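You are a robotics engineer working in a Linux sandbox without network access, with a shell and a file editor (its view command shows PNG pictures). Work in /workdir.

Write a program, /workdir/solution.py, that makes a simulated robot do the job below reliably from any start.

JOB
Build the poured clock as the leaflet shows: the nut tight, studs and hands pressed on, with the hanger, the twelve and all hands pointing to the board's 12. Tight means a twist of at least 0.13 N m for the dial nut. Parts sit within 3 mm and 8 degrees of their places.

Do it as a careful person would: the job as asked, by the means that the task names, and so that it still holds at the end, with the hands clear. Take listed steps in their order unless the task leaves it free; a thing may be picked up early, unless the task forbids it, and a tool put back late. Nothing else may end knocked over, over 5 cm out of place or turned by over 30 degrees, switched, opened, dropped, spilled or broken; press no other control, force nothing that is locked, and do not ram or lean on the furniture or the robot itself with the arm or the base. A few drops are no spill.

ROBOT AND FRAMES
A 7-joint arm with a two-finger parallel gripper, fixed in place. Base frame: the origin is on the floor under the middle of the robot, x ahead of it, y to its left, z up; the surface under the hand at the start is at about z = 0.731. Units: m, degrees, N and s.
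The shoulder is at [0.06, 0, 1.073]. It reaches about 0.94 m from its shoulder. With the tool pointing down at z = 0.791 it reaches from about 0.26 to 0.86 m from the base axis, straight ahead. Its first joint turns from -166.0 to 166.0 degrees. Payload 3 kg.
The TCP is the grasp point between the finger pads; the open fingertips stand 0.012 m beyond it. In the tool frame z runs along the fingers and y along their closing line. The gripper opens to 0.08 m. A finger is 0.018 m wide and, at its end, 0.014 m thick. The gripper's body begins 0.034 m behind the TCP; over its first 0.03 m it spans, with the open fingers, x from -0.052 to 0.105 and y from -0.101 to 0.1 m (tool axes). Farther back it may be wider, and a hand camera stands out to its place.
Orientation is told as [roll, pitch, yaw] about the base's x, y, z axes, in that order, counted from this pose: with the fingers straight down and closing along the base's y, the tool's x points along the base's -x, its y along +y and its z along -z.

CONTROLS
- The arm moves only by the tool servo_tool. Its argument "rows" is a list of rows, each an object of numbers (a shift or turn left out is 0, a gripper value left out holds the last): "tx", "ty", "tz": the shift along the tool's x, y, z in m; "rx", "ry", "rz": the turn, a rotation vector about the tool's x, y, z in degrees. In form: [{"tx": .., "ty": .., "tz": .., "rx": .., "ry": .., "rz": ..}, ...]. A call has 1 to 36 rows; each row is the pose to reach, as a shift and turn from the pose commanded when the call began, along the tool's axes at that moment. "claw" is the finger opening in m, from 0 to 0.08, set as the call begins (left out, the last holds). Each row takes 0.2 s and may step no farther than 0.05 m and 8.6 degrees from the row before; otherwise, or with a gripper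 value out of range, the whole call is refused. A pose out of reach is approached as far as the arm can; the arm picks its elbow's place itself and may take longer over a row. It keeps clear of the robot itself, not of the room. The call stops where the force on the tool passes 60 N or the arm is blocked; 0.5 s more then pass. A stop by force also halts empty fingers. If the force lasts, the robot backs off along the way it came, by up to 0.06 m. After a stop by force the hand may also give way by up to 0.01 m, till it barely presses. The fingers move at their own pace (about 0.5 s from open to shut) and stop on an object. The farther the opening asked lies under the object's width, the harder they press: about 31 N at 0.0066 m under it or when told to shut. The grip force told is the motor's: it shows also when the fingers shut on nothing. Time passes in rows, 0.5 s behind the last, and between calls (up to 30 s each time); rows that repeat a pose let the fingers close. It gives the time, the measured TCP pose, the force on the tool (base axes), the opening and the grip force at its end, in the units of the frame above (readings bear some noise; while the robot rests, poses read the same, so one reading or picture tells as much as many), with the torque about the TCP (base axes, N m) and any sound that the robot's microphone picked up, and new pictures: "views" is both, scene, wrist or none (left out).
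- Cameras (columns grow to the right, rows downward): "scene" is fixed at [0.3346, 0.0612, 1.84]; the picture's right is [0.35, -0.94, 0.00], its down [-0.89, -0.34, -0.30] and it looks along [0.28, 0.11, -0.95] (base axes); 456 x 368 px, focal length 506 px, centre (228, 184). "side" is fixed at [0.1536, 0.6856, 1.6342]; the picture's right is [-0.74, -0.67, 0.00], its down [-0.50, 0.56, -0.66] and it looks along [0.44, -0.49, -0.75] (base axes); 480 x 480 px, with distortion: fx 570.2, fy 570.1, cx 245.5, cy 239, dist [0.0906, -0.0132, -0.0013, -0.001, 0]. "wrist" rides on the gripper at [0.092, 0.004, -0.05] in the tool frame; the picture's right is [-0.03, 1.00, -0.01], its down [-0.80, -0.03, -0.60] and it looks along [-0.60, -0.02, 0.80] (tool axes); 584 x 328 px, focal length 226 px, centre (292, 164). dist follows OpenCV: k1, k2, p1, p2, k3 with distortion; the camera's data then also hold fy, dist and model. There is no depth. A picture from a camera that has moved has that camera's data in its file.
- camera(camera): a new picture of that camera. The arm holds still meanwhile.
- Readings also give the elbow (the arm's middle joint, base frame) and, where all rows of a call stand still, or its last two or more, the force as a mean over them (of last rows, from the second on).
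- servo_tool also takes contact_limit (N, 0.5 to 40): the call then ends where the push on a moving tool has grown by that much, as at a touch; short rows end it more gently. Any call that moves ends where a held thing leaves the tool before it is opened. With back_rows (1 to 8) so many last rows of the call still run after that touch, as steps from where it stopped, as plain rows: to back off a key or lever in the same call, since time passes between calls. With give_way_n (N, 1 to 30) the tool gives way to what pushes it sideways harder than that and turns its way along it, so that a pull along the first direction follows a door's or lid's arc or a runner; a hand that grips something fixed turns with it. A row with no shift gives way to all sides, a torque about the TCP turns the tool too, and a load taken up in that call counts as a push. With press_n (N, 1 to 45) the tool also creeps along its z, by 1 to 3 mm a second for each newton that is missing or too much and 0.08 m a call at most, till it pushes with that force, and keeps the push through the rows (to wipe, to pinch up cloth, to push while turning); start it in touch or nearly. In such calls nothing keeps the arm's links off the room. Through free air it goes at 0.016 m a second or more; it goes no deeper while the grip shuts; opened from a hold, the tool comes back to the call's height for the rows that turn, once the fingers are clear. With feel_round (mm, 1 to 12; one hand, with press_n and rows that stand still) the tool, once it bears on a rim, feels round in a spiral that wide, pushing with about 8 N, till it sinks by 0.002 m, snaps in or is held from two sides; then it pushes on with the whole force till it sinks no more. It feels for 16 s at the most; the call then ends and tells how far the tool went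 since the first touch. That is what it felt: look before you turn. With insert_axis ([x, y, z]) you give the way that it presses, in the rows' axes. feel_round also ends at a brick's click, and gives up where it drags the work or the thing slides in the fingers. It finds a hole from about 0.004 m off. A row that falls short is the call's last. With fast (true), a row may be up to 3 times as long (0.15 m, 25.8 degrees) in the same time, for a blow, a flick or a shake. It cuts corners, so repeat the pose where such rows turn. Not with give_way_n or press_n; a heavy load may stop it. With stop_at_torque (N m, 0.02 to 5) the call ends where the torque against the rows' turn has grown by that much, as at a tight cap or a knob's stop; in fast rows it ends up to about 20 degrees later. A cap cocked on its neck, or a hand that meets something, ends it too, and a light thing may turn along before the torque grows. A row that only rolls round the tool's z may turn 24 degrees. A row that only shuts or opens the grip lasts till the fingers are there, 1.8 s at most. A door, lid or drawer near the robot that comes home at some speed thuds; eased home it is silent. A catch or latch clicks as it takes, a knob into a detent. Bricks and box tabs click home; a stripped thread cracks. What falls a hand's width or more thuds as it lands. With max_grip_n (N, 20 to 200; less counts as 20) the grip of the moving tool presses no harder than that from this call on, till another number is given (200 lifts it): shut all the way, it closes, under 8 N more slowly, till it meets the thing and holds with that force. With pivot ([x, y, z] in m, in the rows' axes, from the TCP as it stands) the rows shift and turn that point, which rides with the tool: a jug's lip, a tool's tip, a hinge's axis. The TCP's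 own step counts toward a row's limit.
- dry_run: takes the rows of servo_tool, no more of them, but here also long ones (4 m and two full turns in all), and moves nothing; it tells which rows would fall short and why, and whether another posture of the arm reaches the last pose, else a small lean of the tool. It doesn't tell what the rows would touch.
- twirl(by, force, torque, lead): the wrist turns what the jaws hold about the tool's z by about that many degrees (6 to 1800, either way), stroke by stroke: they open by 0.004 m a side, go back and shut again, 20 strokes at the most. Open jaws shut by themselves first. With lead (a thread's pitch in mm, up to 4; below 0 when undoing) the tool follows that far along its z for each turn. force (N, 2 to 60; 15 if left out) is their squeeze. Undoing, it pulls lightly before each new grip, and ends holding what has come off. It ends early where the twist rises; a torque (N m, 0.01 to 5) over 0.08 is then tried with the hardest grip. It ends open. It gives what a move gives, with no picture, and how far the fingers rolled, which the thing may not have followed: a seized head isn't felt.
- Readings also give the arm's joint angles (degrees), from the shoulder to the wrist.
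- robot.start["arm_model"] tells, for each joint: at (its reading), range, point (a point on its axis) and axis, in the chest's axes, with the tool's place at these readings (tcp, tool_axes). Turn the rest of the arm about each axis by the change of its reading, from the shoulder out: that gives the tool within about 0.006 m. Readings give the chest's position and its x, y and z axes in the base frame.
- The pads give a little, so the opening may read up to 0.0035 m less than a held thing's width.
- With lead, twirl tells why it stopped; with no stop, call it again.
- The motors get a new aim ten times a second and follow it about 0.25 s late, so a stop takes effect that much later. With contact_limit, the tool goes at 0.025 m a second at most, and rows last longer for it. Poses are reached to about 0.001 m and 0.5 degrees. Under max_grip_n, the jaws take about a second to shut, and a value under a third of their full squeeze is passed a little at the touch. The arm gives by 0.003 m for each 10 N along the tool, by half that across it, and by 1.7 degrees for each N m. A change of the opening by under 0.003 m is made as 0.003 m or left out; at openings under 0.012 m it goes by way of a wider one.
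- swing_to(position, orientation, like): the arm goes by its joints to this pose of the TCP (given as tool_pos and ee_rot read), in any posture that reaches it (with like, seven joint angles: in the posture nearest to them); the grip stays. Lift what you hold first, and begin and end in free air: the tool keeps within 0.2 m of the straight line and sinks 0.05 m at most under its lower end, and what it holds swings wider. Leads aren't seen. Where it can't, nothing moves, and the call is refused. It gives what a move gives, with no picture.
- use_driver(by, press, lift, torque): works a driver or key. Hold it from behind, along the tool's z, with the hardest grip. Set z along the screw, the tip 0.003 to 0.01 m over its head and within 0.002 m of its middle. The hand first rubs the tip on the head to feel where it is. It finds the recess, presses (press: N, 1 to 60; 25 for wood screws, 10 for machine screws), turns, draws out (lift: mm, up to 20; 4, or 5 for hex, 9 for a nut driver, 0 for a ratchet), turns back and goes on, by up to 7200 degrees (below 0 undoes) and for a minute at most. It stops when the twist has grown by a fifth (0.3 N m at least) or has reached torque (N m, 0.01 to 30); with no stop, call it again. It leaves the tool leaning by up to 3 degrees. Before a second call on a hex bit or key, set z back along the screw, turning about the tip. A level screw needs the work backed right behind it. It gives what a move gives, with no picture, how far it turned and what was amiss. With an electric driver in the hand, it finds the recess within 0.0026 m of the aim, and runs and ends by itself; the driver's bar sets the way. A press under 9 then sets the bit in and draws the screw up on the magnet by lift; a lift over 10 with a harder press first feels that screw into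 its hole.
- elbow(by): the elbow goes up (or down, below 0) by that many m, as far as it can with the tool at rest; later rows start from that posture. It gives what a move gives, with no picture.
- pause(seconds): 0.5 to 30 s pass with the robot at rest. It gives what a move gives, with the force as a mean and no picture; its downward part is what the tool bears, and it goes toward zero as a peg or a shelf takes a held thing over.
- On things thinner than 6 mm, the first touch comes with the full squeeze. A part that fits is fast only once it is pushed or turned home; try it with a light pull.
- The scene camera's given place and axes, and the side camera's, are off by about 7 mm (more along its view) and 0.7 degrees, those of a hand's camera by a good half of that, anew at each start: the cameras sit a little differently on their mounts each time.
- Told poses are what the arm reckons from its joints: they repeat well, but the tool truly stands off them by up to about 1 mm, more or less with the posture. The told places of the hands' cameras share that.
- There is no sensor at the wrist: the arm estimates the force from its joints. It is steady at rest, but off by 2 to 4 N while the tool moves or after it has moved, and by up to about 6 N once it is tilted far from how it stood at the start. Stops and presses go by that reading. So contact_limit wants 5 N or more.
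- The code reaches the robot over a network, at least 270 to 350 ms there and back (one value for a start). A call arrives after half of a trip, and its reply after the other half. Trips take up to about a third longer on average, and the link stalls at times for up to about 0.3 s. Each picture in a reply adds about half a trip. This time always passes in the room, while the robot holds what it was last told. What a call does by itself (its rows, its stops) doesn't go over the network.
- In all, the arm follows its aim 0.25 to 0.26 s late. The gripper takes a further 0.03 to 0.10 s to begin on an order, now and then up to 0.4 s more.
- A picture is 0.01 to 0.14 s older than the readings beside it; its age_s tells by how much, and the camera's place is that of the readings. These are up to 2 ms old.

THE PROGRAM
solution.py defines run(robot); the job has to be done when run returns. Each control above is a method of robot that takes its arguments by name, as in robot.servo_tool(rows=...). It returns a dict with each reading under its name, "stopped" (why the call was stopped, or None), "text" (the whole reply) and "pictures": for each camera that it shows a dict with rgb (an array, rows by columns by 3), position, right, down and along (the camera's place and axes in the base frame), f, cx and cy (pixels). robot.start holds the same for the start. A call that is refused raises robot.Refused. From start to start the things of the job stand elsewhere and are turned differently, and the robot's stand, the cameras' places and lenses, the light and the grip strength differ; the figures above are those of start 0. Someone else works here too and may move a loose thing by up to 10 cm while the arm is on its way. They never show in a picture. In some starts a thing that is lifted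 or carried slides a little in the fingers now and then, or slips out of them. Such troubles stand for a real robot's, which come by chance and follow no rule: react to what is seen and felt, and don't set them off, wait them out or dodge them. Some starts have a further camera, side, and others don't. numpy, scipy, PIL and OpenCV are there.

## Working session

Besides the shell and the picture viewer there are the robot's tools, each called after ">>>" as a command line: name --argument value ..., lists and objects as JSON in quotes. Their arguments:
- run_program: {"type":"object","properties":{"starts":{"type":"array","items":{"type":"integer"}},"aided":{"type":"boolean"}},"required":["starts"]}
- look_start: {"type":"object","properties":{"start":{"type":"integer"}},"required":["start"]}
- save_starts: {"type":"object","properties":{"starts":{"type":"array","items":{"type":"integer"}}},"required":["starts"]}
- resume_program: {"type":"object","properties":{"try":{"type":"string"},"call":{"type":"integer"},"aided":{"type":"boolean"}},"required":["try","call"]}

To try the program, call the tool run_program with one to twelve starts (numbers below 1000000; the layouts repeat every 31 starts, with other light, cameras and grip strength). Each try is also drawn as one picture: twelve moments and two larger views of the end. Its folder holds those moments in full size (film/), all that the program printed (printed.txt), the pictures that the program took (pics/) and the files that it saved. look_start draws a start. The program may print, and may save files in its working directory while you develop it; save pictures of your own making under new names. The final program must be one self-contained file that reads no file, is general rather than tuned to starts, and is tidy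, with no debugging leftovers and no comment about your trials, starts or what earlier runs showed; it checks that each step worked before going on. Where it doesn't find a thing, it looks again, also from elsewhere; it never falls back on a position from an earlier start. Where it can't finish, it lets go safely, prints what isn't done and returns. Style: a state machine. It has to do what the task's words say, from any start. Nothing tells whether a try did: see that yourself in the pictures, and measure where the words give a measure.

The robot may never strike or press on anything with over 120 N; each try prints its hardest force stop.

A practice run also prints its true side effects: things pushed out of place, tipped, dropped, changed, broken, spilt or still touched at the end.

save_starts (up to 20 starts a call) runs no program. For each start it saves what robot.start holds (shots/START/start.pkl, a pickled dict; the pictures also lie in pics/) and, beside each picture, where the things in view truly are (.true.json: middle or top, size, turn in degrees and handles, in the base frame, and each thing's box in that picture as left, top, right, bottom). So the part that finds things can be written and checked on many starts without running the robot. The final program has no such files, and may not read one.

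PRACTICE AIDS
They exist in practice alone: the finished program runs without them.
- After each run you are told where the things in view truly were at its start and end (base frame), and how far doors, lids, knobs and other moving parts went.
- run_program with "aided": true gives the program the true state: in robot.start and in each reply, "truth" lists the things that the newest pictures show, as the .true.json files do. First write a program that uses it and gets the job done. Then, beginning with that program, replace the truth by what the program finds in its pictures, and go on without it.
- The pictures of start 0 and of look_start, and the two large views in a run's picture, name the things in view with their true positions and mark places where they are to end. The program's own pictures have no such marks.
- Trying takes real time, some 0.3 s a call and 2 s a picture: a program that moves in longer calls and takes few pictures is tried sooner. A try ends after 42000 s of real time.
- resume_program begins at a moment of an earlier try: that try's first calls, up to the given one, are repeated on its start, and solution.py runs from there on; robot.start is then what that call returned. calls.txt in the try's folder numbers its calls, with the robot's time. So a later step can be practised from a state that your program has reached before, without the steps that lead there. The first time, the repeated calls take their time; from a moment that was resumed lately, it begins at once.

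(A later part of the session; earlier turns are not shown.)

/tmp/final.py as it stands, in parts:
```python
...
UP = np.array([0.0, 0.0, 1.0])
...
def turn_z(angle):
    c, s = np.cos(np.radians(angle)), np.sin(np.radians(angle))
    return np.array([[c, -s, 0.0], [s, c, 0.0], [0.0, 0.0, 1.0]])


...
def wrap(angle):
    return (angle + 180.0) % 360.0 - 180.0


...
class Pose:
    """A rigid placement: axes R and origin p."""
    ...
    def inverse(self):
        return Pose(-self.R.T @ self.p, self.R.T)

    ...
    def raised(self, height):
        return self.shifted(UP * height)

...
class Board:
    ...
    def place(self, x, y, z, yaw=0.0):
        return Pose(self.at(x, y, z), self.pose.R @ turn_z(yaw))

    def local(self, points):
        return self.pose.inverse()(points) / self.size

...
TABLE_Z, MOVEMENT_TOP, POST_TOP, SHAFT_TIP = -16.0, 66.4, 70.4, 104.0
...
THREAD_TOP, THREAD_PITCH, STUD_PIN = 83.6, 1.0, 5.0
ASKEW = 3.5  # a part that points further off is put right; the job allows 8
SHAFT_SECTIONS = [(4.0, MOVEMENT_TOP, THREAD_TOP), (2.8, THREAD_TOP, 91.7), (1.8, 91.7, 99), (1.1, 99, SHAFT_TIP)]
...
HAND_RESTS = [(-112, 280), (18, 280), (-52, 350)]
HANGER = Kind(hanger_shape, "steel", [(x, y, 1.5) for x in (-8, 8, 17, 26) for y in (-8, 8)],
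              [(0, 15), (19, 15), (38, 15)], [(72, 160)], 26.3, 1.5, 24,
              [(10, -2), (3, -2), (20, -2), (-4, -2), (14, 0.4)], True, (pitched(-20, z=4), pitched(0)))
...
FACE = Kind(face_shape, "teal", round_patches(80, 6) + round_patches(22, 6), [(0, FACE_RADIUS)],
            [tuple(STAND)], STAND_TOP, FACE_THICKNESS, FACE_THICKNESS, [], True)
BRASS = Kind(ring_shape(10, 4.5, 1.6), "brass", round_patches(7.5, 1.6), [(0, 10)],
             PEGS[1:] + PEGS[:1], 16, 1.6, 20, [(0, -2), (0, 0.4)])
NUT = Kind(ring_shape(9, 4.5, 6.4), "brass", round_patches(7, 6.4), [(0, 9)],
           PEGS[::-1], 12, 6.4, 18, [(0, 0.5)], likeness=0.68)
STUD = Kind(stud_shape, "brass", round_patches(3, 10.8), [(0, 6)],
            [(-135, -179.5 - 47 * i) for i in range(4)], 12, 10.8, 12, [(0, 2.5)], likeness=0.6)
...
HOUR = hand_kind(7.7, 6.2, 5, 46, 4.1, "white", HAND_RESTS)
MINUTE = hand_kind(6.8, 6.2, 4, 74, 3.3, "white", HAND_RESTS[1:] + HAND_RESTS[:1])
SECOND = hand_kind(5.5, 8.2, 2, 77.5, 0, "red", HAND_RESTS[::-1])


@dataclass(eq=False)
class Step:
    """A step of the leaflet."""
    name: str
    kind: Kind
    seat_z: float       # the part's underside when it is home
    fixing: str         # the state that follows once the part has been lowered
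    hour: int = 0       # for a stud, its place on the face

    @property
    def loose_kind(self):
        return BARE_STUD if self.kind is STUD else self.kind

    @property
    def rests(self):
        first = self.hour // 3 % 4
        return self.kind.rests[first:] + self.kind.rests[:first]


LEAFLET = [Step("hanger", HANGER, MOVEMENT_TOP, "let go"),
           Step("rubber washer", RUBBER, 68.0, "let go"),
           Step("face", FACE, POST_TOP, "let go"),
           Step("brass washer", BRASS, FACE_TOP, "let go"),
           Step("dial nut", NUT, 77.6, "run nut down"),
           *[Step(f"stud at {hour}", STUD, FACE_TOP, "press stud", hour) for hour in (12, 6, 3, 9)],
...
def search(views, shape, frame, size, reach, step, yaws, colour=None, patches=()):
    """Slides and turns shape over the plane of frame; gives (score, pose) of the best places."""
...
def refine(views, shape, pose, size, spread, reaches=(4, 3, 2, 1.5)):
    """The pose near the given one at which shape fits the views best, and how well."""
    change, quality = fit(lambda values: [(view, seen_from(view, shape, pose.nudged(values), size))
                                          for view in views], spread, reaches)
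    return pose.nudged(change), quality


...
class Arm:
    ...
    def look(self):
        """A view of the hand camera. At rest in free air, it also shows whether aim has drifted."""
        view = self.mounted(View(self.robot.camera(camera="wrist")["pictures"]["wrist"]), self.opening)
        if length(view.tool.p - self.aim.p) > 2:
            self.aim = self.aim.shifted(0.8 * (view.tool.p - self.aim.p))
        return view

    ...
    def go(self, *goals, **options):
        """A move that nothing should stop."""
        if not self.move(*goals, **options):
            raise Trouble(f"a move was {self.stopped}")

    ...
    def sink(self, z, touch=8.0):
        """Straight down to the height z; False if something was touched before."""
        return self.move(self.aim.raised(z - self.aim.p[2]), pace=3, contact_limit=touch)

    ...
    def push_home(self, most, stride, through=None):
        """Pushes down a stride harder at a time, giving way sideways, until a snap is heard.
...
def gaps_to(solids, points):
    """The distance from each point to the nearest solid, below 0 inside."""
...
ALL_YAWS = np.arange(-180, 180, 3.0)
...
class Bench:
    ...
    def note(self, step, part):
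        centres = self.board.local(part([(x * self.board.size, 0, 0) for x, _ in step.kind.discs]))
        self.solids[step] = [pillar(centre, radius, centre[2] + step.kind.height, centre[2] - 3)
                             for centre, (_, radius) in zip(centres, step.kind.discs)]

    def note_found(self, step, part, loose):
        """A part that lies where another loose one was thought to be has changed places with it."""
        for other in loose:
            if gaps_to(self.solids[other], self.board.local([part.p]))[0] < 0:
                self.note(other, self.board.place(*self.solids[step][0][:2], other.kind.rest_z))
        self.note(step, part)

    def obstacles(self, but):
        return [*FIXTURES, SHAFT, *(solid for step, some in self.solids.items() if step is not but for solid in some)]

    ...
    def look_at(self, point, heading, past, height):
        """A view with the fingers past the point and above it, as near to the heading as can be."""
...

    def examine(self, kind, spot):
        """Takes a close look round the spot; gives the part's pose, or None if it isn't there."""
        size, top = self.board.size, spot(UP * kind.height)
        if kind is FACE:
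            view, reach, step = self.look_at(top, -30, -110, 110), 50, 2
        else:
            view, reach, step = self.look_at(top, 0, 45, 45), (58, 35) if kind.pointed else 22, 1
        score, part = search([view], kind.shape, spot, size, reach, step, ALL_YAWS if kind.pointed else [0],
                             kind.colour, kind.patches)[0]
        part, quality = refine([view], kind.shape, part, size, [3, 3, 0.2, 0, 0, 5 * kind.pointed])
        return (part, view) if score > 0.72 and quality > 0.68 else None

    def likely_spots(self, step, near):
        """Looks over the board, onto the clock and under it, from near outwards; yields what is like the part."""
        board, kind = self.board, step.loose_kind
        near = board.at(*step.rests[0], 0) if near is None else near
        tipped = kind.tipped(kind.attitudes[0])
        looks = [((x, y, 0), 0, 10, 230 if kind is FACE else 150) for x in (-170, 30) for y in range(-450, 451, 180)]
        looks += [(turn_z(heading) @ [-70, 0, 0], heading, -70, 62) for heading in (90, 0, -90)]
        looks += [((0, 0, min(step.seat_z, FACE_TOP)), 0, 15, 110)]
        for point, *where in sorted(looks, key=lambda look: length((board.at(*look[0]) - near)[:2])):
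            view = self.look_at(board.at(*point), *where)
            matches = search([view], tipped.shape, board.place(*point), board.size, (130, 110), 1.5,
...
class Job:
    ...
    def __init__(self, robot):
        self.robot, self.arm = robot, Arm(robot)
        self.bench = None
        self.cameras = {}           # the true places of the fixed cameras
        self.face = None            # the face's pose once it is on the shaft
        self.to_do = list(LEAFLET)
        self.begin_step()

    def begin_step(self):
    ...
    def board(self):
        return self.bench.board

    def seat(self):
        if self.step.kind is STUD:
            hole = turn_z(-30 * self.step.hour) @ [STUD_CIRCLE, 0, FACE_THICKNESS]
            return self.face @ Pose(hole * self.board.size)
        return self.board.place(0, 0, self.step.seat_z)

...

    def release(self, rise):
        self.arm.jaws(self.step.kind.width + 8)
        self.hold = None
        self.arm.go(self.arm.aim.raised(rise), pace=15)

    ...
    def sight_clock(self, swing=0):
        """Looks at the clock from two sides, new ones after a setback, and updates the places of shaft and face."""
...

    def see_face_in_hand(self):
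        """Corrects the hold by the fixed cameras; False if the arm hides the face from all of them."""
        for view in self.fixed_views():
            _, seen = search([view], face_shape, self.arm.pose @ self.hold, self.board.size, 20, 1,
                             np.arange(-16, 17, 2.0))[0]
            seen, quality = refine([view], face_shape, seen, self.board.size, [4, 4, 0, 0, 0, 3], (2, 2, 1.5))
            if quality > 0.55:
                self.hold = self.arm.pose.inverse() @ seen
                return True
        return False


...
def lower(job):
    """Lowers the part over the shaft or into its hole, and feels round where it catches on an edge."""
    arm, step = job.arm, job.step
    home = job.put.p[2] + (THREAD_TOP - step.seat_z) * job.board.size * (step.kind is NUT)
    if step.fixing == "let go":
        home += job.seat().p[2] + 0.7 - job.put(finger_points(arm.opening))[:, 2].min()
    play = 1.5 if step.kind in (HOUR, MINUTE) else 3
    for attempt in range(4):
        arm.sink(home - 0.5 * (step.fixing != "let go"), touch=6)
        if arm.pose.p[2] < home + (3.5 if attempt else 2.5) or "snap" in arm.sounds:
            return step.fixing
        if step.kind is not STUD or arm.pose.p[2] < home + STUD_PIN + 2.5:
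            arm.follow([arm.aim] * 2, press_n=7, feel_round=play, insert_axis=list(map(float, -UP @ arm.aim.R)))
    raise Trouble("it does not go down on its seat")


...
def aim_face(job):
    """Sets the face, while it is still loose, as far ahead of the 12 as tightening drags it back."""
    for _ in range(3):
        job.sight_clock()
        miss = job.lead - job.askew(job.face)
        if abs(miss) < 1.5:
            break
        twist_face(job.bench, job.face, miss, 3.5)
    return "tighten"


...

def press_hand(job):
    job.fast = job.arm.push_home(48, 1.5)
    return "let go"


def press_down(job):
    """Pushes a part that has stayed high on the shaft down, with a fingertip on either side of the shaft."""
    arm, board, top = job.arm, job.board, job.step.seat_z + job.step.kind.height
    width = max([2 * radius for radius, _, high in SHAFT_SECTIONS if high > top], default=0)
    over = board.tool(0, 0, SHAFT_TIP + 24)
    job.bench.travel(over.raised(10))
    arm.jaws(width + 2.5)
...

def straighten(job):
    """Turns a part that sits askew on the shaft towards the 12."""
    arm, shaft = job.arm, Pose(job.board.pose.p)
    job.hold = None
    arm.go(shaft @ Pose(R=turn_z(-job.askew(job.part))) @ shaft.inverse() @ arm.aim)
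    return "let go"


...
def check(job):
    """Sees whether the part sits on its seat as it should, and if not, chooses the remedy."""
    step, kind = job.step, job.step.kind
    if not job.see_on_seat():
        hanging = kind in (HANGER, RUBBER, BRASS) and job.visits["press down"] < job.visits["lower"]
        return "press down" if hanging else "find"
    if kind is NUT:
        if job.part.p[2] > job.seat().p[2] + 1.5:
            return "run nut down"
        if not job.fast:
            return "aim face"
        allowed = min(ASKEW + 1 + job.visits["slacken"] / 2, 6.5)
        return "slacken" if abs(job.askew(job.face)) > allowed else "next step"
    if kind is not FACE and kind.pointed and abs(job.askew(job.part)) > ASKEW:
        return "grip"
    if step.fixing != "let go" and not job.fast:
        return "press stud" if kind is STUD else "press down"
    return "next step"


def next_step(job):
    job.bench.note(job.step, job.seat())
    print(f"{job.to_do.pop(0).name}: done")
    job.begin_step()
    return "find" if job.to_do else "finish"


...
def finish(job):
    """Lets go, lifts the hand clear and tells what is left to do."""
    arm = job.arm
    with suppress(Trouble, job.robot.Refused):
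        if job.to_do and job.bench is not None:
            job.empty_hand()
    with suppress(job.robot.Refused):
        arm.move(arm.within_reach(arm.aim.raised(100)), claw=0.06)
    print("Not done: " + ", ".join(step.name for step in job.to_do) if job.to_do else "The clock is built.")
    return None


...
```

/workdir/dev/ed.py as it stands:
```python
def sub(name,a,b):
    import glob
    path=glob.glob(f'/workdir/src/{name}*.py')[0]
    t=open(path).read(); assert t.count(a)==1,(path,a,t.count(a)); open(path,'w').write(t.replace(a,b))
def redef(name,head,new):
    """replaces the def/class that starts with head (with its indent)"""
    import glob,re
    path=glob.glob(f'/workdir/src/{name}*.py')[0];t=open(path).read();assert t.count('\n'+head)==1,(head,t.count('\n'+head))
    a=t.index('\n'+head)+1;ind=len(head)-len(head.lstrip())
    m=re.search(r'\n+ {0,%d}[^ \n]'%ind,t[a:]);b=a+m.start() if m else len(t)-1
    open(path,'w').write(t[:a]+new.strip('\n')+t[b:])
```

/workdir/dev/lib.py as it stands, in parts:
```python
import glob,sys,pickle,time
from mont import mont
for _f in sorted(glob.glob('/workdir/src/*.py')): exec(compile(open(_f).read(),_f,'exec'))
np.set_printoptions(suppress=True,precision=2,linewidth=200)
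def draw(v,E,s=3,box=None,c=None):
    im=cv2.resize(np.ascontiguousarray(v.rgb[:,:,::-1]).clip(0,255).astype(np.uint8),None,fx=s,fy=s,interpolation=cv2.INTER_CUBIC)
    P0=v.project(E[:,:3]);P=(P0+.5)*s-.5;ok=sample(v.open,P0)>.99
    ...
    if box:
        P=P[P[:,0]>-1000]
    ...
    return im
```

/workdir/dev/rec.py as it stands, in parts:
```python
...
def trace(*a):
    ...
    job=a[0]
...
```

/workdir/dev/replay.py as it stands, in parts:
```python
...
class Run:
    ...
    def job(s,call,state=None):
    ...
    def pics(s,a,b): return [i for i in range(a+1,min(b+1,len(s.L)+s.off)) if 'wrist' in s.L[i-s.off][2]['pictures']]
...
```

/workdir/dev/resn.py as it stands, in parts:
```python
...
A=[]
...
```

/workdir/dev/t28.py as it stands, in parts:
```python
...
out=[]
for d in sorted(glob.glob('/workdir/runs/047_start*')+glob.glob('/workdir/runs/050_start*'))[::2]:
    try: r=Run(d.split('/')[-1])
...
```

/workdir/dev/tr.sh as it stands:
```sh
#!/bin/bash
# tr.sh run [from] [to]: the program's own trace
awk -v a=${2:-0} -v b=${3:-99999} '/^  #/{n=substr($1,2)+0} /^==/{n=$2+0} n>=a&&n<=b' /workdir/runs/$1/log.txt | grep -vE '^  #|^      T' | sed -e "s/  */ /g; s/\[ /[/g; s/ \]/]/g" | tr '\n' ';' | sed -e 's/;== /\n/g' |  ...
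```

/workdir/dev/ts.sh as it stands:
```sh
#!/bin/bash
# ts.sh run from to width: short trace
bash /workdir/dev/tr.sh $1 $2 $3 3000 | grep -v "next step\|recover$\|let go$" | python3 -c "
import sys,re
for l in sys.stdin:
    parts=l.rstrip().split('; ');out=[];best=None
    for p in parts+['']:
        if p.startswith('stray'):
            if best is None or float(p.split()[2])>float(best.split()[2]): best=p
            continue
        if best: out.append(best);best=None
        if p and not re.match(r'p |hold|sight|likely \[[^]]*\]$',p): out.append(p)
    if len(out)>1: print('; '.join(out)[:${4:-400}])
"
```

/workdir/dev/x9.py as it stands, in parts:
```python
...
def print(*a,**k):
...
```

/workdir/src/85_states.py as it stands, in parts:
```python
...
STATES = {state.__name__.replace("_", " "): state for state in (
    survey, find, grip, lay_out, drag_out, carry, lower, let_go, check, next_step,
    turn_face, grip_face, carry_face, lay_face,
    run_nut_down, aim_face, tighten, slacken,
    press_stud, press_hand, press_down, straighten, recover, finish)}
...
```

```bash
cd /workdir/dev; cat > /tmp/e.py <<'E'
from ed import *
redef('60','    def examine(self','''
    def examine(self, kind, spot):
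        """Takes a close look round the spot; gives the part's pose and the view, or None if it isn't there.
        A faint match counts once it has shown from other sides too."""
        size, top = self.board.size, spot(UP * kind.height)
        for swing, least_score, least_quality in ((0, 0.72, 0.68), (75, 0.62, 0.62), (-75, 0.55, 0.56)):
            if kind is FACE:
                view, reach, step = self.look_at(top, swing - 30, -110, 110), 50, 2
            else:
                view, reach, step = self.look_at(top, swing, 45, 45), (58, 35) if kind.pointed else 22, 1
            score, part = search([view], kind.shape, spot, size, reach, step, ALL_YAWS if kind.pointed else [0],
                                 kind.colour, kind.patches)[0]
            (part, quality), *mistakes = [refine([view], like.shape, part.raised(like.rest_z - kind.rest_z), size,
                                                 [3, 3, 0.2, 0, 0, 5 * kind.pointed])
                                          for like in (kind, *LOOKALIKES.get(kind, ()))]
            trace("examine", score, quality, self.board.local(part.p), wrap(part.yaw - self.board.pose.yaw), *[q for _, q in mistakes])
            if score < 0.45 or any(other > quality for _, other in mistakes):
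                break
            if score > least_score and quality > least_quality:
                return part, view
        return None
''')
sub('20','''"red", HAND_RESTS[::-1])
''','''"red", HAND_RESTS[::-1])
LOOKALIKES = {BRASS: [NUT], HOUR: [MINUTE]}  # what may lie on a part's rest in its place
''')
redef('60','    def note_found(','''
    def note_found(self, step, part, loose):
        """A part on the rest where another loose one was thought to be has changed places with it."""
        here = self.board.local([part.p])
        for other in loose:
            if abs(here[0, 2] - step.kind.rest_z) < 3 and gaps_to(self.solids[other], here)[0] < 16:
                self.note(other, self.board.place(*self.solids[step][0][:2], other.kind.rest_z))
        self.note(step, part)
''')
sub('20',"ASKEW = 3.5  # a part that points further off is put right; the job allows 8","ASKEW, TOLERANCE = 3.0, 8.0  # a part that points further off is put right; the job allows the second")
sub('20','''    hour: int = 0       # for a stud, its place on the face
''','''    hour: int = 0       # for a stud, its place on the face
    lead: float = 0.0   # how far ahead of the 12 it is set, as the nut drags it back
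''')
sub('20','Step("hanger", HANGER, MOVEMENT_TOP, "let go")','Step("hanger", HANGER, MOVEMENT_TOP, "let go", lead=1.2)')
sub('80',"return self.board.place(0, 0, self.step.seat_z)","return self.board.place(0, 0, self.step.seat_z, self.step.lead)")
sub('80','''    def release(self, rise):
''','''    def turn_on_shaft(self, angle):
        shaft = Pose(self.board.pose.p)
        self.arm.go(shaft @ Pose(R=turn_z(angle)) @ shaft.inverse() @ self.arm.aim)

    def release(self, rise):
''')
sub('80','''    def see_face_in_hand(self):
''','''    def askew_in_hand(self):
        """How far the part in the jaws is seen to point away from the 12; 0 if it does not show well."""
        kind, size, view = self.step.kind, self.board.size, self.arm.look()
        _, seen = search([view], kind.shape, view.tool @ self.hold, size, 3, 0.6, np.arange(-39, 40, 1.5),
                         kind.colour, kind.patches)[0]
        seen, quality = refine([view], kind.shape, seen, size, [2, 1, 0.5, 0, 0, 3])
        trace("askew in hand", quality, self.askew(seen))
        return self.askew(seen) if quality > 0.6 else 0.0

    def see_face_in_hand(self):
''')
sub('80',"        self.to_do = list(LEAFLET)\n","        self.to_do = list(LEAFLET)\n        self.flaws = []             # what is amiss with parts that are fitted and cannot be changed\n")
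redef('85','def press_hand(','''
def press_hand(job):
    """A hand that has snapped on cannot be turned any more, so it is seen and aimed again before the push."""
    for _ in range(0 if "snap" in job.arm.sounds else 3):
        askew = job.askew_in_hand()
        if abs(askew) < ASKEW:
            break
        job.turn_on_shaft(-askew)
    job.fast = job.arm.push_home(48, 1.5)
    return "let go"
''')
redef('85','def straighten(','''
def straighten(job):
    """Turns a part that sits loose and askew on the shaft towards the 12."""
    job.hold = None
    job.turn_on_shaft(job.step.lead - job.askew(job.part))
    return "let go"
''')
sub('85','''        allowed = min(ASKEW + 1 + job.visits["slacken"] / 2, 6.5)
''','''        allowed = min(ASKEW + 1.5 + job.visits["slacken"] / 2, TOLERANCE - 1.5)
''')
sub('85','''    if kind is not FACE and kind.pointed and abs(job.askew(job.part)) > ASKEW:
        return "grip"
    if step.fixing != "let go" and not job.fast:
        return "press stud" if kind is STUD else "press down"
    return "next step"
''','''    askew = abs(job.askew(job.part) - step.lead) if kind.pointed and kind is not FACE else 0
    if askew > ASKEW and not job.fast and job.visits["straighten"] < 3:
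        return "grip"
    if step.fixing != "let go" and not job.fast:
        remedy = "press stud" if kind is STUD else "press down"
        if job.visits[remedy] < 5:
            return remedy
        job.flaws.append(f"{step.name} (not heard to snap home)")
    if askew > TOLERANCE:
        job.flaws.append(f"{step.name} ({askew:.0f} degrees off the 12)")
    return "next step"
''')
sub('85','''    print(f"{job.to_do.pop(0).name}: done")
''','''    print(f"{job.to_do.pop(0).name}: fitted")
''')
sub('85','''    print("Not done: " + ", ".join(step.name for step in job.to_do) if job.to_do else "The clock is built.")
''','''    undone = job.flaws + [step.name for step in job.to_do]
    print("Not done: " + ", ".join(undone) if undone else "The clock is built.")
''')
sub('85','''        job.sight_clock()
        miss = job.lead - job.askew(job.face)
''','''        job.sight_clock()
        if not job.visits["slacken"]:
            job.lead = np.clip(5.5 + job.askew(job.face) / 2, -0.5, job.lead)
        miss = job.lead - job.askew(job.face)
''')
sub('85','''    """Sets the face, while it is still loose, as far ahead of the 12 as tightening drags it back."""
''','''    """Sets the face, while it is still loose, as far ahead of the 12 as tightening drags it back.
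    The hanger under it turns along in part, so a long turn is cut somewhat short."""
''')
sub('85','''    for attempt in range(4):
        arm.sink(home - 0.5 * (step.fixing != "let go"), touch=6)
        trace("lowered", arm.pose.p - job.put.p, arm.pose.p[2] - home, arm.force, arm.sounds)
        if arm.pose.p[2] < home + (3.5 if attempt else 2.5) or "snap" in arm.sounds:
            return step.fixing
        if step.kind is not STUD or arm.pose.p[2] < home + STUD_PIN + 2.5:
''','''    for attempt in range(5):
        arm.sink(home - 0.5 * (step.fixing != "let go"), touch=6)
        trace("lowered", arm.pose.p - job.put.p, arm.pose.p[2] - home, arm.force, arm.sounds)
        if arm.pose.p[2] < home + (3.5 if attempt else 2.5) or "snap" in arm.sounds:
            return step.fixing
        if step.kind.point and not attempt:
            continue  # feeling round may roll a hand's hub in the jaws, and a second try often gets it on
        if step.kind is not STUD or arm.pose.p[2] < home + STUD_PIN + 2.5:
''')
E
PYTHONPATH=. python3 /tmp/e.py; python3 final.py /tmp/final.py; cat > t30.py <<'E'
from replay import *
import glob,sys,re
lib.log=lambda *a:G.append(a);G=[]
for d in sorted(glob.glob('/workdir/runs/067_start*')+glob.glob('/workdir/runs/050_start*')+glob.glob('/workdir/runs/029_start22'))[int(sys.argv[1])::2]:
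    try: r=Run(d.split('/')[-1])
    except Exception: continue
    out=[];seen=set()
    for s in r.S:
        if s[1] not in('find','carry'): continue
        j=r.job(s[0],s[1]);k=j.step.kind
        if (k,s[1]) in seen: continue
        seen.add((k,s[1]));ps=r.pics(s[0],s[0]+8)
        if not ps: continue
        v=r.view(ps[0]);G.clear()
        if s[1]=='find' and k in LOOKALIKES:
            j.bench.look_at=lambda *a:v;j.bench.examine(k,j.board.place(*k.rests[0],k.rest_z));out.append('%s %.2f/%.2f'%(j.step.name[0],G[0][3],G[0][-1]))
        if s[1]=='carry' and k.point:
            j.arm.look=lambda:v;j.askew_in_hand();out.append('%s(%.2f %.1f)'%(j.step.name[0],*G[0][2:]))
    print(d[-11:].replace('_start',' '),*out)
E
export OMP_NUM_THREADS=1; python3 t30.py 0 > /tmp/o0 & python3 t30.py 1 > /tmp/o1; wait; cat /tmp/o0 /tmp/o1
```

```text
unused in board_shape {'eye'}
unused in search {'score'}
never used {'run'}
1831 lines
029 22 b 0.93/0.56 h 0.93/0.41 h(0.45 -22.1) m(0.92 -0.3) s(0.96 0.3)
050 55 b 0.94/0.69 h 0.94/0.37 h(0.91 -0.9) m(0.92 -0.8) s(0.97 0.3)
050 58 b 0.94/0.64 h 0.91/0.50 h(0.83 0.6) m(0.95 0.3) s(0.91 -0.2)
050 60 b 0.85/0.56 h 0.95/0.47 h(0.91 -0.3) m(0.86 0.0) s(0.93 0.4)
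050 63 b 0.98/0.59 h 0.93/0.51 h(0.83 0.5) m(0.97 -0.9) s(0.92 -0.2)
050 66 b 0.87/0.71 h 0.74/0.34 h(0.91 -0.6) m(0.78 -1.3) s(0.91 0.0)
067 75 b 0.94/0.59 h 0.88/0.46 h(0.83 -0.0) m(0.93 -0.6) s(0.93 -0.3)
067 77 b 0.98/0.61 h 0.93/0.35 h(0.82 -0.1) m(0.87 -0.1) s(0.93 0.9)
067 79 b 0.98/0.67 h 0.84/0.39 h(0.82 0.0) m(0.95 0.3) s(0.81 0.6)
067 81 b 0.96/0.60 h 0.86/0.44 h(0.81 0.4)
067 83
067 85 b 0.89/0.67 h 0.94/0.45 h(0.97 -0.0)
050 52 b 0.87/0.59 h 0.88/0.42 h(0.23 -158.7)
050 56 b 0.94/0.60 h 0.96/0.47 h(0.80 0.5) m(0.91 -0.4) s(0.96 1.1)
050 59 b 0.78/0.60 h 0.73/0.40 h(0.78 -0.6) m(0.86 -0.4) s(0.73 -0.3)
050 61 b 1.00/0.56
050 65 b 0.85/0.63 h 0.91/0.46 h(0.86 -0.4) m(0.97 1.1) s(0.91 0.7)
050 67 b 0.89/0.57 h 1.00/0.54 h(0.82 0.0) m(0.98 0.0) s(0.91 -0.1)
067 76 b 0.94/0.67 h 0.88/0.44 m(0.99 0.9) s(0.86 -1.4)
067 78 b 0.96/0.54 h 0.88/0.41 h(0.88 -0.1) m(0.96 -0.4) s(0.84 -0.0)
067 80 b 0.67/0.64 h 0.84/0.40 h(0.75 1.3) m(0.90 1.9) s(0.87 0.7)
067 82 b 0.96/0.61 h 0.83/0.42 h(0.80 0.0) m(0.85 0.7) s(0.91 0.4)
067 84 b 0.80/0.54 h 0.91/0.47 h(0.82 0.1) m(0.93 0.5) s(0.88 0.0)
067 86 b 1.00/0.54 h 0.98/0.44 h(0.87 0.6) m(0.96 0.6) s(0.85 0.3)
```

```bash
cd /workdir/dev; sed -i 's/any(other > quality for _, other in mistakes)/any(other > quality + 0.12 for _, other in mistakes)/' ../src/60_bench.py; cat > x12.py <<'E'

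_ns=STATES['next step']
STATES['next step']=lambda job:None if job.step.kind is BRASS and _OFF[0]==103 else _ns(job)
E
EXP=x12.py python3 resn.py "067_start81:413:press hand" 067_start83:10:find 067_start85:417:find 067_start80:103:find
```

```text
(no output)
```

>>> resume_program --try "067_start81" --call 413 --aided true

```text
start 81: the program ran to its end; ended at 927 s after 106 calls; force stops 0; side effects: none; picture: runs/069_start81/film.png
truly, at the start (base frame, m): clock hanger middle [0.721, 0.455, 0.771], turned -55.0 degrees; rubber washer middle [0.637, 0.396, 0.77], turned -55.0 degrees; poured clock face middle [0.906, 0.091, 0.808], turned -42.0 degrees; brass washer middle [0.605, 0.442, 0.769], turned 126.0 degrees; dial nut middle [0.579, 0.356, 0.768], turned 118.0 degrees; hour stud middle [0.733, 0.072, 0.767], turned 35.0 degrees; hour stud middle [0.759, 0.036, 0.767], turned -153.0 degrees; hour stud middle [0.784, 0.0, 0.767], turned 139.0 degrees; hour stud middle [0.81, -0.036, 0.767], turned -65.0 degrees; hour hand middle [0.508, 0.44, 0.769], turned 99.0 degrees; minute hand middle [0.617, 0.52, 0.769], turned -55.0 degrees; second hand middle [0.526, 0.537, 0.771], turned -55.0 degrees
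truly, at the end (base frame, m): clock hanger middle [0.756, 0.295, 0.809], turned -56.0 degrees; rubber washer middle [0.742, 0.284, 0.818], turned -72.0 degrees; poured clock face middle [0.742, 0.284, 0.822], turned -55.0 degrees; brass washer middle [0.742, 0.284, 0.826], turned 125.0 degrees; dial nut middle [0.742, 0.285, 0.829], turned 95.0 degrees; hour stud middle [0.797, 0.322, 0.828], turned 142.0 degrees; hour stud middle [0.78, 0.23, 0.828], turned -152.0 degrees; hour stud middle [0.687, 0.246, 0.828], turned 139.0 degrees; hour stud middle [0.704, 0.339, 0.828], turned -64.0 degrees; hour hand middle [0.752, 0.292, 0.837], turned -54.0 degrees; minute hand middle [0.763, 0.299, 0.844], turned -56.0 degrees; second hand middle [0.764, 0.301, 0.852], turned -54.0 degrees; clock movement middle [0.742, 0.285, 0.826], turned -55.0 degrees; clock work board middle [0.726, 0.274, 0.779], turned -55.0 degrees; clock leaflet middle [0.936, 0.423, 0.871], turned -55.0 degrees
hour hand: fitted
minute hand: fitted
second hand: fitted
The clock is built.
```

>>> resume_program --try "067_start83" --call 10 --aided true

```text
start 83: the program ran to its end; ended at 858 s after 463 calls; force stops 0; side effects: none; picture: runs/070_start83/film.png
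truly, at the start (base frame, m): clock hanger middle [0.783, 0.103, 0.768], turned -79.0 degrees; rubber washer middle [0.679, 0.083, 0.766], turned -79.0 degrees; poured clock face middle [0.81, -0.322, 0.806], turned -73.0 degrees; brass washer middle [0.666, 0.141, 0.766], turned 117.0 degrees; dial nut middle [0.606, 0.071, 0.764], turned 101.0 degrees; hour stud middle [0.632, -0.263, 0.764], turned 36.0 degrees; hour stud middle [0.64, -0.307, 0.764], turned 87.0 degrees; hour stud middle [0.649, -0.352, 0.764], turned 109.0 degrees; hour stud middle [0.658, -0.397, 0.764], turned 139.0 degrees; hour hand middle [0.573, 0.183, 0.766], turned 77.0 degrees; minute hand middle [0.712, 0.208, 0.766], turned -79.0 degrees; second hand middle [0.634, 0.263, 0.767], turned -79.0 degrees; clock movement middle [0.727, -0.066, 0.824], turned -79.0 degrees; clock work board middle [0.708, -0.069, 0.775], turned -79.0 degrees
truly, at the end (base frame, m): clock hanger middle [0.745, -0.064, 0.807], turned -83.0 degrees; rubber washer middle [0.727, -0.066, 0.816], turned -94.0 degrees; poured clock face middle [0.727, -0.066, 0.82], turned -81.0 degrees; brass washer middle [0.727, -0.066, 0.824], turned 111.0 degrees; dial nut middle [0.727, -0.066, 0.828], turned 81.0 degrees; hour stud middle [0.795, -0.056, 0.826], turned 35.0 degrees; hour stud middle [0.738, -0.135, 0.826], turned 87.0 degrees; hour stud middle [0.659, -0.077, 0.826], turned 111.0 degrees; hour stud middle [0.716, 0.002, 0.826], turned 140.0 degrees; hour hand middle [0.741, -0.063, 0.836], turned -79.0 degrees; minute hand middle [0.754, -0.06, 0.843], turned -79.0 degrees; second hand middle [0.756, -0.061, 0.851], turned -80.0 degrees; clock movement middle [0.727, -0.066, 0.824], turned -80.0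 degrees; clock work board middle [0.708, -0.07, 0.775], turned -79.0 degrees; clock leaflet middle [0.966, -0.007, 0.866], turned -80.0 degrees
hanger: fitted
rubber washer: fitted
face: fitted
brass washer: fitted
dial nut: fitted
stud at 12: fitted
stud at 6: fitted
stud at 3: fitted
stud at 9: fitted
hour hand: fitted
minute hand: fitted
second hand: fitted
The clock is built.
```

>>> resume_program --try "067_start85" --call 417 --aided true

```text
start 85: the program ran to its end; ended at 878 s after 87 calls; force stops 0; side effects: none; picture: runs/071_start85/film.png
truly, at the start (base frame, m): clock hanger middle [0.223, 0.753, 0.759], turned -6.0 degrees; rubber washer middle [0.212, 0.649, 0.758], turned -6.0 degrees; poured clock face middle [0.628, 0.65, 0.797], turned 16.0 degrees; brass washer middle [0.155, 0.656, 0.757], turned -6.0 degrees; dial nut middle [0.204, 0.578, 0.756], turned 156.0 degrees; hour stud middle [0.523, 0.505, 0.755], turned -70.0 degrees; hour stud middle [0.568, 0.5, 0.755], turned -44.0 degrees; hour stud middle [0.612, 0.496, 0.755], turned 95.0 degrees; hour stud middle [0.657, 0.491, 0.755], turned 111.0 degrees; hour hand middle [0.091, 0.578, 0.758], turned 4.0 degrees; minute hand middle [0.028, 0.662, 0.758], turned 8.0 degrees; second hand middle [0.103, 0.717, 0.759], turned 11.0 degrees; clock movement middle [0.366, 0.652, 0.815], turned -6.0 degrees; clock work board middle [0.364, 0.633, 0.767], turned -6.0 degrees
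truly, at the end (base frame, m): clock hanger middle [0.369, 0.672, 0.798], turned -7.0 degrees; rubber washer middle [0.367, 0.654, 0.807], turned -25.0 degrees; poured clock face middle [0.368, 0.654, 0.811], turned -9.0 degrees; brass washer middle [0.367, 0.654, 0.815], turned -13.0 degrees; dial nut middle [0.367, 0.654, 0.818], turned -25.0 degrees; hour stud middle [0.379, 0.721, 0.817], turned -67.0 degrees; hour stud middle [0.435, 0.643, 0.817], turned -45.0 degrees; hour stud middle [0.357, 0.587, 0.817], turned 97.0 degrees; hour stud middle [0.301, 0.665, 0.817], turned 113.0 degrees; hour hand middle [0.368, 0.667, 0.826], turned -6.0 degrees; minute hand middle [0.37, 0.68, 0.833], turned -6.0 degrees; second hand middle [0.37, 0.682, 0.841], turned -6.0 degrees; clock movement middle [0.367, 0.654, 0.815], turned -6.0 degrees; clock work board middle [0.365, 0.634, 0.767], turned -6.0 degrees; clock leaflet middle [0.392, 0.892, 0.859], turned -6.0 degrees
minute hand: fitted
second hand: fitted
The clock is built.
```

>>> resume_program --try "067_start80" --call 103 --aided true

```text
start 80: the program ran to its end; ended at 263 s after 30 calls; force stops 0; side effects: none; picture: runs/072_start80/film.png
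truly, at the start (base frame, m): clock hanger middle [0.759, 0.009, 0.754], turned -89.0 degrees; rubber washer middle [0.659, 0.007, 0.752], turned -89.0 degrees; poured clock face middle [0.712, -0.387, 0.79], turned 105.0 degrees; brass washer middle [0.659, 0.062, 0.752], turned 84.0 degrees; dial nut middle [0.588, 0.006, 0.75], turned 86.0 degrees; hour stud middle [0.557, -0.309, 0.75], turned -129.0 degrees; hour stud middle [0.557, -0.352, 0.75], turned 117.0 degrees; hour stud middle [0.558, -0.395, 0.75], turned 163.0 degrees; hour stud middle [0.559, -0.439, 0.75], turned 116.0 degrees; hour hand middle [0.578, 0.115, 0.752], turned 82.0 degrees; minute hand middle [0.71, 0.121, 0.752], turned -68.0 degrees; second hand middle [0.647, 0.183, 0.753], turned -89.0 degrees
truly, at the end (base frame, m): clock hanger middle [0.696, -0.139, 0.791], turned -88.0 degrees; rubber washer middle [0.678, -0.14, 0.8], turned -100.0 degrees; poured clock face middle [0.679, -0.141, 0.804], turned -90.0 degrees; brass washer middle [0.678, -0.141, 0.807], turned 84.0 degrees; dial nut middle [0.587, 0.006, 0.75], turned 86.0 degrees; hour stud middle [0.556, -0.308, 0.75], turned -129.0 degrees; hour stud middle [0.557, -0.352, 0.75], turned 117.0 degrees; hour stud middle [0.557, -0.395, 0.75], turned 163.0 degrees; hour stud middle [0.558, -0.439, 0.75], turned 116.0 degrees; hour hand middle [0.577, 0.116, 0.752], turned 82.0 degrees; minute hand middle [0.709, 0.121, 0.752], turned -68.0 degrees; second hand middle [0.646, 0.183, 0.753], turned -89.0 degrees; clock movement middle [0.678, -0.14, 0.807], turned -89.0 degrees; clock work board middle [0.66, -0.14, 0.761], turned -89.0 degrees; clock leaflet middle [0.92, -0.137, 0.854], turned -89.0 degrees
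```

```bash
cd /workdir/dev; grep -h "askew in hand" ../runs/069_*/log.txt ../runs/07[01]_*/log.txt | tr -d '\n'; echo; for r in 070_start83 072_start80; do bash ts.sh $r 0 9999 200 | head -5; done
```

```text
  askew in hand 0.72 9.35  askew in hand 0.69 0.02  askew in hand 0.83 -1.36  askew in hand 0.83 0.54  askew in hand 0.75 1.11  askew in hand 0.78 0.02  askew in hand 0.79 -1.34  askew in hand 0.88 0.1  askew in hand 0.84 -0.23
== 10 hanger : find; examine 0.65 0.74 [69.8 159.7 26.3] -0.13; examine 0.91 0.78 [70. 159.8 26.3] 0.27
14 hanger : grip; grasp 10 -2 -4 0 0 1; before grip 0.96 [-0.1 0.1 0.]
26 hanger : carry; in hand 0.83 -0.97 -0.72
32 hanger : lower; lowered [0.4 0.5 4.8] -0.04 [0.8 0.7 -0.6]
35 hanger : check; check 0.87 0.87 [-0.2 0.2 0.2] 0.29
== 103 brass washer : find; examine 1.15 0.63 [-18.3 219.3 16.] 0.0 0.6; examine 1.05 0.85 [-19.4 219.5 16.] 0.0 0.64
107 brass washer : grip; grasp 0 -2 0 0 0 0; before grip 0.69 [0.4 0.1 0.3]
116 brass washer : carry; in hand 0.74 -0.15 -0.0
122 brass washer : lower; lowered [-0.1 -0.1 2.8] 0.14 [-2.2 -1.9 0.5]
125 brass washer : check; check 0.86 0.83 [-0.4 -0.4 0.1] 0.0
```

```bash
cd /workdir/dev; python3 final.py; wc -l /workdir/solution.py; head -60 /workdir/solution.py
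```

```text
unused in board_shape {'eye'}
unused in search {'score'}
never used {'run'}
1831 lines
1831 /workdir/solution.py
"""Builds the poured clock on its work board, in the order of the leaflet.

A state machine (see STATES at the end) finds the board, calibrates the hand camera and
then takes each part through find, grip, carry, fit and check. Lengths are in mm and
angles in degrees. The kit's measures are those of its drawing; the size of the kit on
the table is measured and applied as one factor.
"""
from collections import Counter
from contextlib import suppress
from dataclasses import dataclass, replace
from itertools import product

import cv2
import numpy as np
from scipy.spatial.transform import Rotation

UP = np.array([0.0, 0.0, 1.0])
FINGERS_DOWN = np.diag([-1.0, 1.0, -1.0])


class Trouble(Exception):
    """A step cannot be completed."""


# ---------------------------------------------------------------- geometry

def turn(vector):
    return Rotation.from_rotvec(vector, degrees=True).as_matrix()


def turn_z(angle):
    c, s = np.cos(np.radians(angle)), np.sin(np.radians(angle))
    return np.array([[c, -s, 0.0], [s, c, 0.0], [0.0, 0.0, 1.0]])


def turn_vector(matrix):
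    return Rotation.from_matrix(matrix).as_rotvec(degrees=True)


def wrap(angle):
    return (angle + 180.0) % 360.0 - 180.0


def bearing(vector):
    return float(np.degrees(np.arctan2(vector[1], vector[0])))


def length(vector):
    return float(np.linalg.norm(vector))


class Pose:
    """A rigid placement: axes R and origin p."""

    def __init__(self, p=(0, 0, 0), R=None):
        self.p = np.array(p, float)
        self.R = np.eye(3) if R is None else R

    def __matmul__(self, other):
        return Pose(self(other.p), self.R @ other.R)
```

>>> run_program --starts '[100,101]'

```text
start 100: the program ran to its end; ended at 892 s after 498 calls; force stops 0; side effects: none; picture: runs/073_start100/film.png
truly, at the start (base frame, m): clock hanger middle [0.75, 0.094, 0.766], turned -82.0 degrees; rubber washer middle [0.65, 0.079, 0.764], turned -82.0 degrees; poured clock face middle [0.752, -0.316, 0.802], turned 85.0 degrees; brass washer middle [0.642, 0.135, 0.764], turned -96.0 degrees; dial nut middle [0.582, 0.069, 0.762], turned 89.0 degrees; hour stud middle [0.589, -0.249, 0.762], turned 18.0 degrees; hour stud middle [0.595, -0.293, 0.762], turned 162.0 degrees; hour stud middle [0.601, -0.336, 0.762], turned -83.0 degrees; hour stud middle [0.607, -0.379, 0.762], turned 108.0 degrees; hour hand middle [0.559, 0.181, 0.764], turned -78.0 degrees; minute hand middle [0.688, 0.197, 0.764], turned -82.0 degrees; second hand middle [0.616, 0.253, 0.765], turned -82.0 degrees
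truly, at the end (base frame, m): poured clock face middle [0.689, -0.065, 0.816], turned -85.0 degrees; dial nut middle [0.689, -0.065, 0.823], turned -147.0 degrees; hour stud middle [0.755, -0.06, 0.821], turned 18.0 degrees; hour stud middle [0.694, -0.131, 0.821], turned 159.0 degrees; hour stud middle [0.623, -0.071, 0.821], turned -91.0 degrees; hour stud middle [0.684, 0.0, 0.821], turned 109.0 degrees; hour hand middle [0.702, -0.064, 0.831], turned -83.0 degrees; minute hand middle [0.715, -0.062, 0.837], turned -83.0 degrees; second hand middle [0.717, -0.062, 0.845], turned -82.0 degrees; clock work board middle [0.67, -0.068, 0.773], turned -82.0 degrees; clock leaflet middle [0.93, -0.023, 0.866], turned -82.0 degrees
hanger: fitted
rubber washer: fitted
face, grip face: a move was out of reach in row 1 (row 1: joint 6 at its end (1 is at the shoulder); short by 0.006 m and 0.0 degrees)
face: fitted
brass washer: fitted
dial nut: fitted
stud at 12: fitted
stud at 6: fitted
stud at 3: fitted
stud at 9: fitted
hour hand: fitted
minute hand: fitted
second hand: fitted
The clock is built.

start 101: the program ran to its end; ended at 1085 s after 572 calls; force stops 0; side effects: none; picture: runs/073_start101/film.png
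truly, at the start (base frame, m): clock hanger middle [0.695, 0.453, 0.764], turned -49.0 degrees; rubber washer middle [0.618, 0.384, 0.763], turned -49.0 degrees; poured clock face middle [0.924, 0.104, 0.801], turned -50.0 degrees; brass washer middle [0.579, 0.428, 0.762], turned -28.0 degrees; dial nut middle [0.564, 0.336, 0.761], turned 141.0 degrees; hour stud middle [0.748, 0.069, 0.76], turned -98.0 degrees; hour stud middle [0.778, 0.036, 0.76], turned -83.0 degrees; hour stud middle [0.807, 0.002, 0.76], turned 117.0 degrees; hour stud middle [0.837, -0.032, 0.76], turned -126.0 degrees; hour hand middle [0.482, 0.412, 0.762], turned -60.0 degrees; minute hand middle [0.583, 0.503, 0.762], turned 121.0 degrees; second hand middle [0.491, 0.514, 0.764], turned -49.0 degrees; clock movement middle [0.732, 0.283, 0.819], turned -49.0 degrees
truly, at the end (base frame, m): clock hanger middle [0.746, 0.295, 0.802], turned -45.0 degrees; rubber washer middle [0.733, 0.283, 0.811], turned -65.0 degrees; poured clock face middle [0.733, 0.283, 0.815], turned -48.0 degrees; brass washer middle [0.733, 0.283, 0.819], turned -144.0 degrees; dial nut middle [0.733, 0.283, 0.823], turned -9.0 degrees; hour stud middle [0.783, 0.328, 0.821], turned -98.0 degrees; hour stud middle [0.779, 0.233, 0.821], turned -83.0 degrees; hour stud middle [0.684, 0.237, 0.821], turned 118.0 degrees; hour stud middle [0.688, 0.333, 0.821], turned -128.0 degrees; hour hand middle [0.743, 0.291, 0.831], turned -50.0 degrees; minute hand middle [0.753, 0.3, 0.837], turned -49.0 degrees; second hand middle [0.754, 0.301, 0.845], turned -49.0 degrees; clock movement middle [0.733, 0.283, 0.82], turned -49.0 degrees; clock work board middle [0.718, 0.27, 0.772], turned -49.0 degrees; clock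 leaflet middle [0.913, 0.441, 0.864], turned -49.0 degrees
hanger: fitted
rubber washer: fitted
face: fitted
brass washer: fitted
dial nut: fitted
stud at 12: fitted
stud at 6: fitted
stud at 3: fitted
stud at 9: fitted
hour hand: fitted
minute hand: fitted
second hand: fitted
The clock is built.
```

```bash
ls /workdir/runs/073_start100
```

```text
calls.txt
film
film.png
pics
printed.txt
solution.py
```

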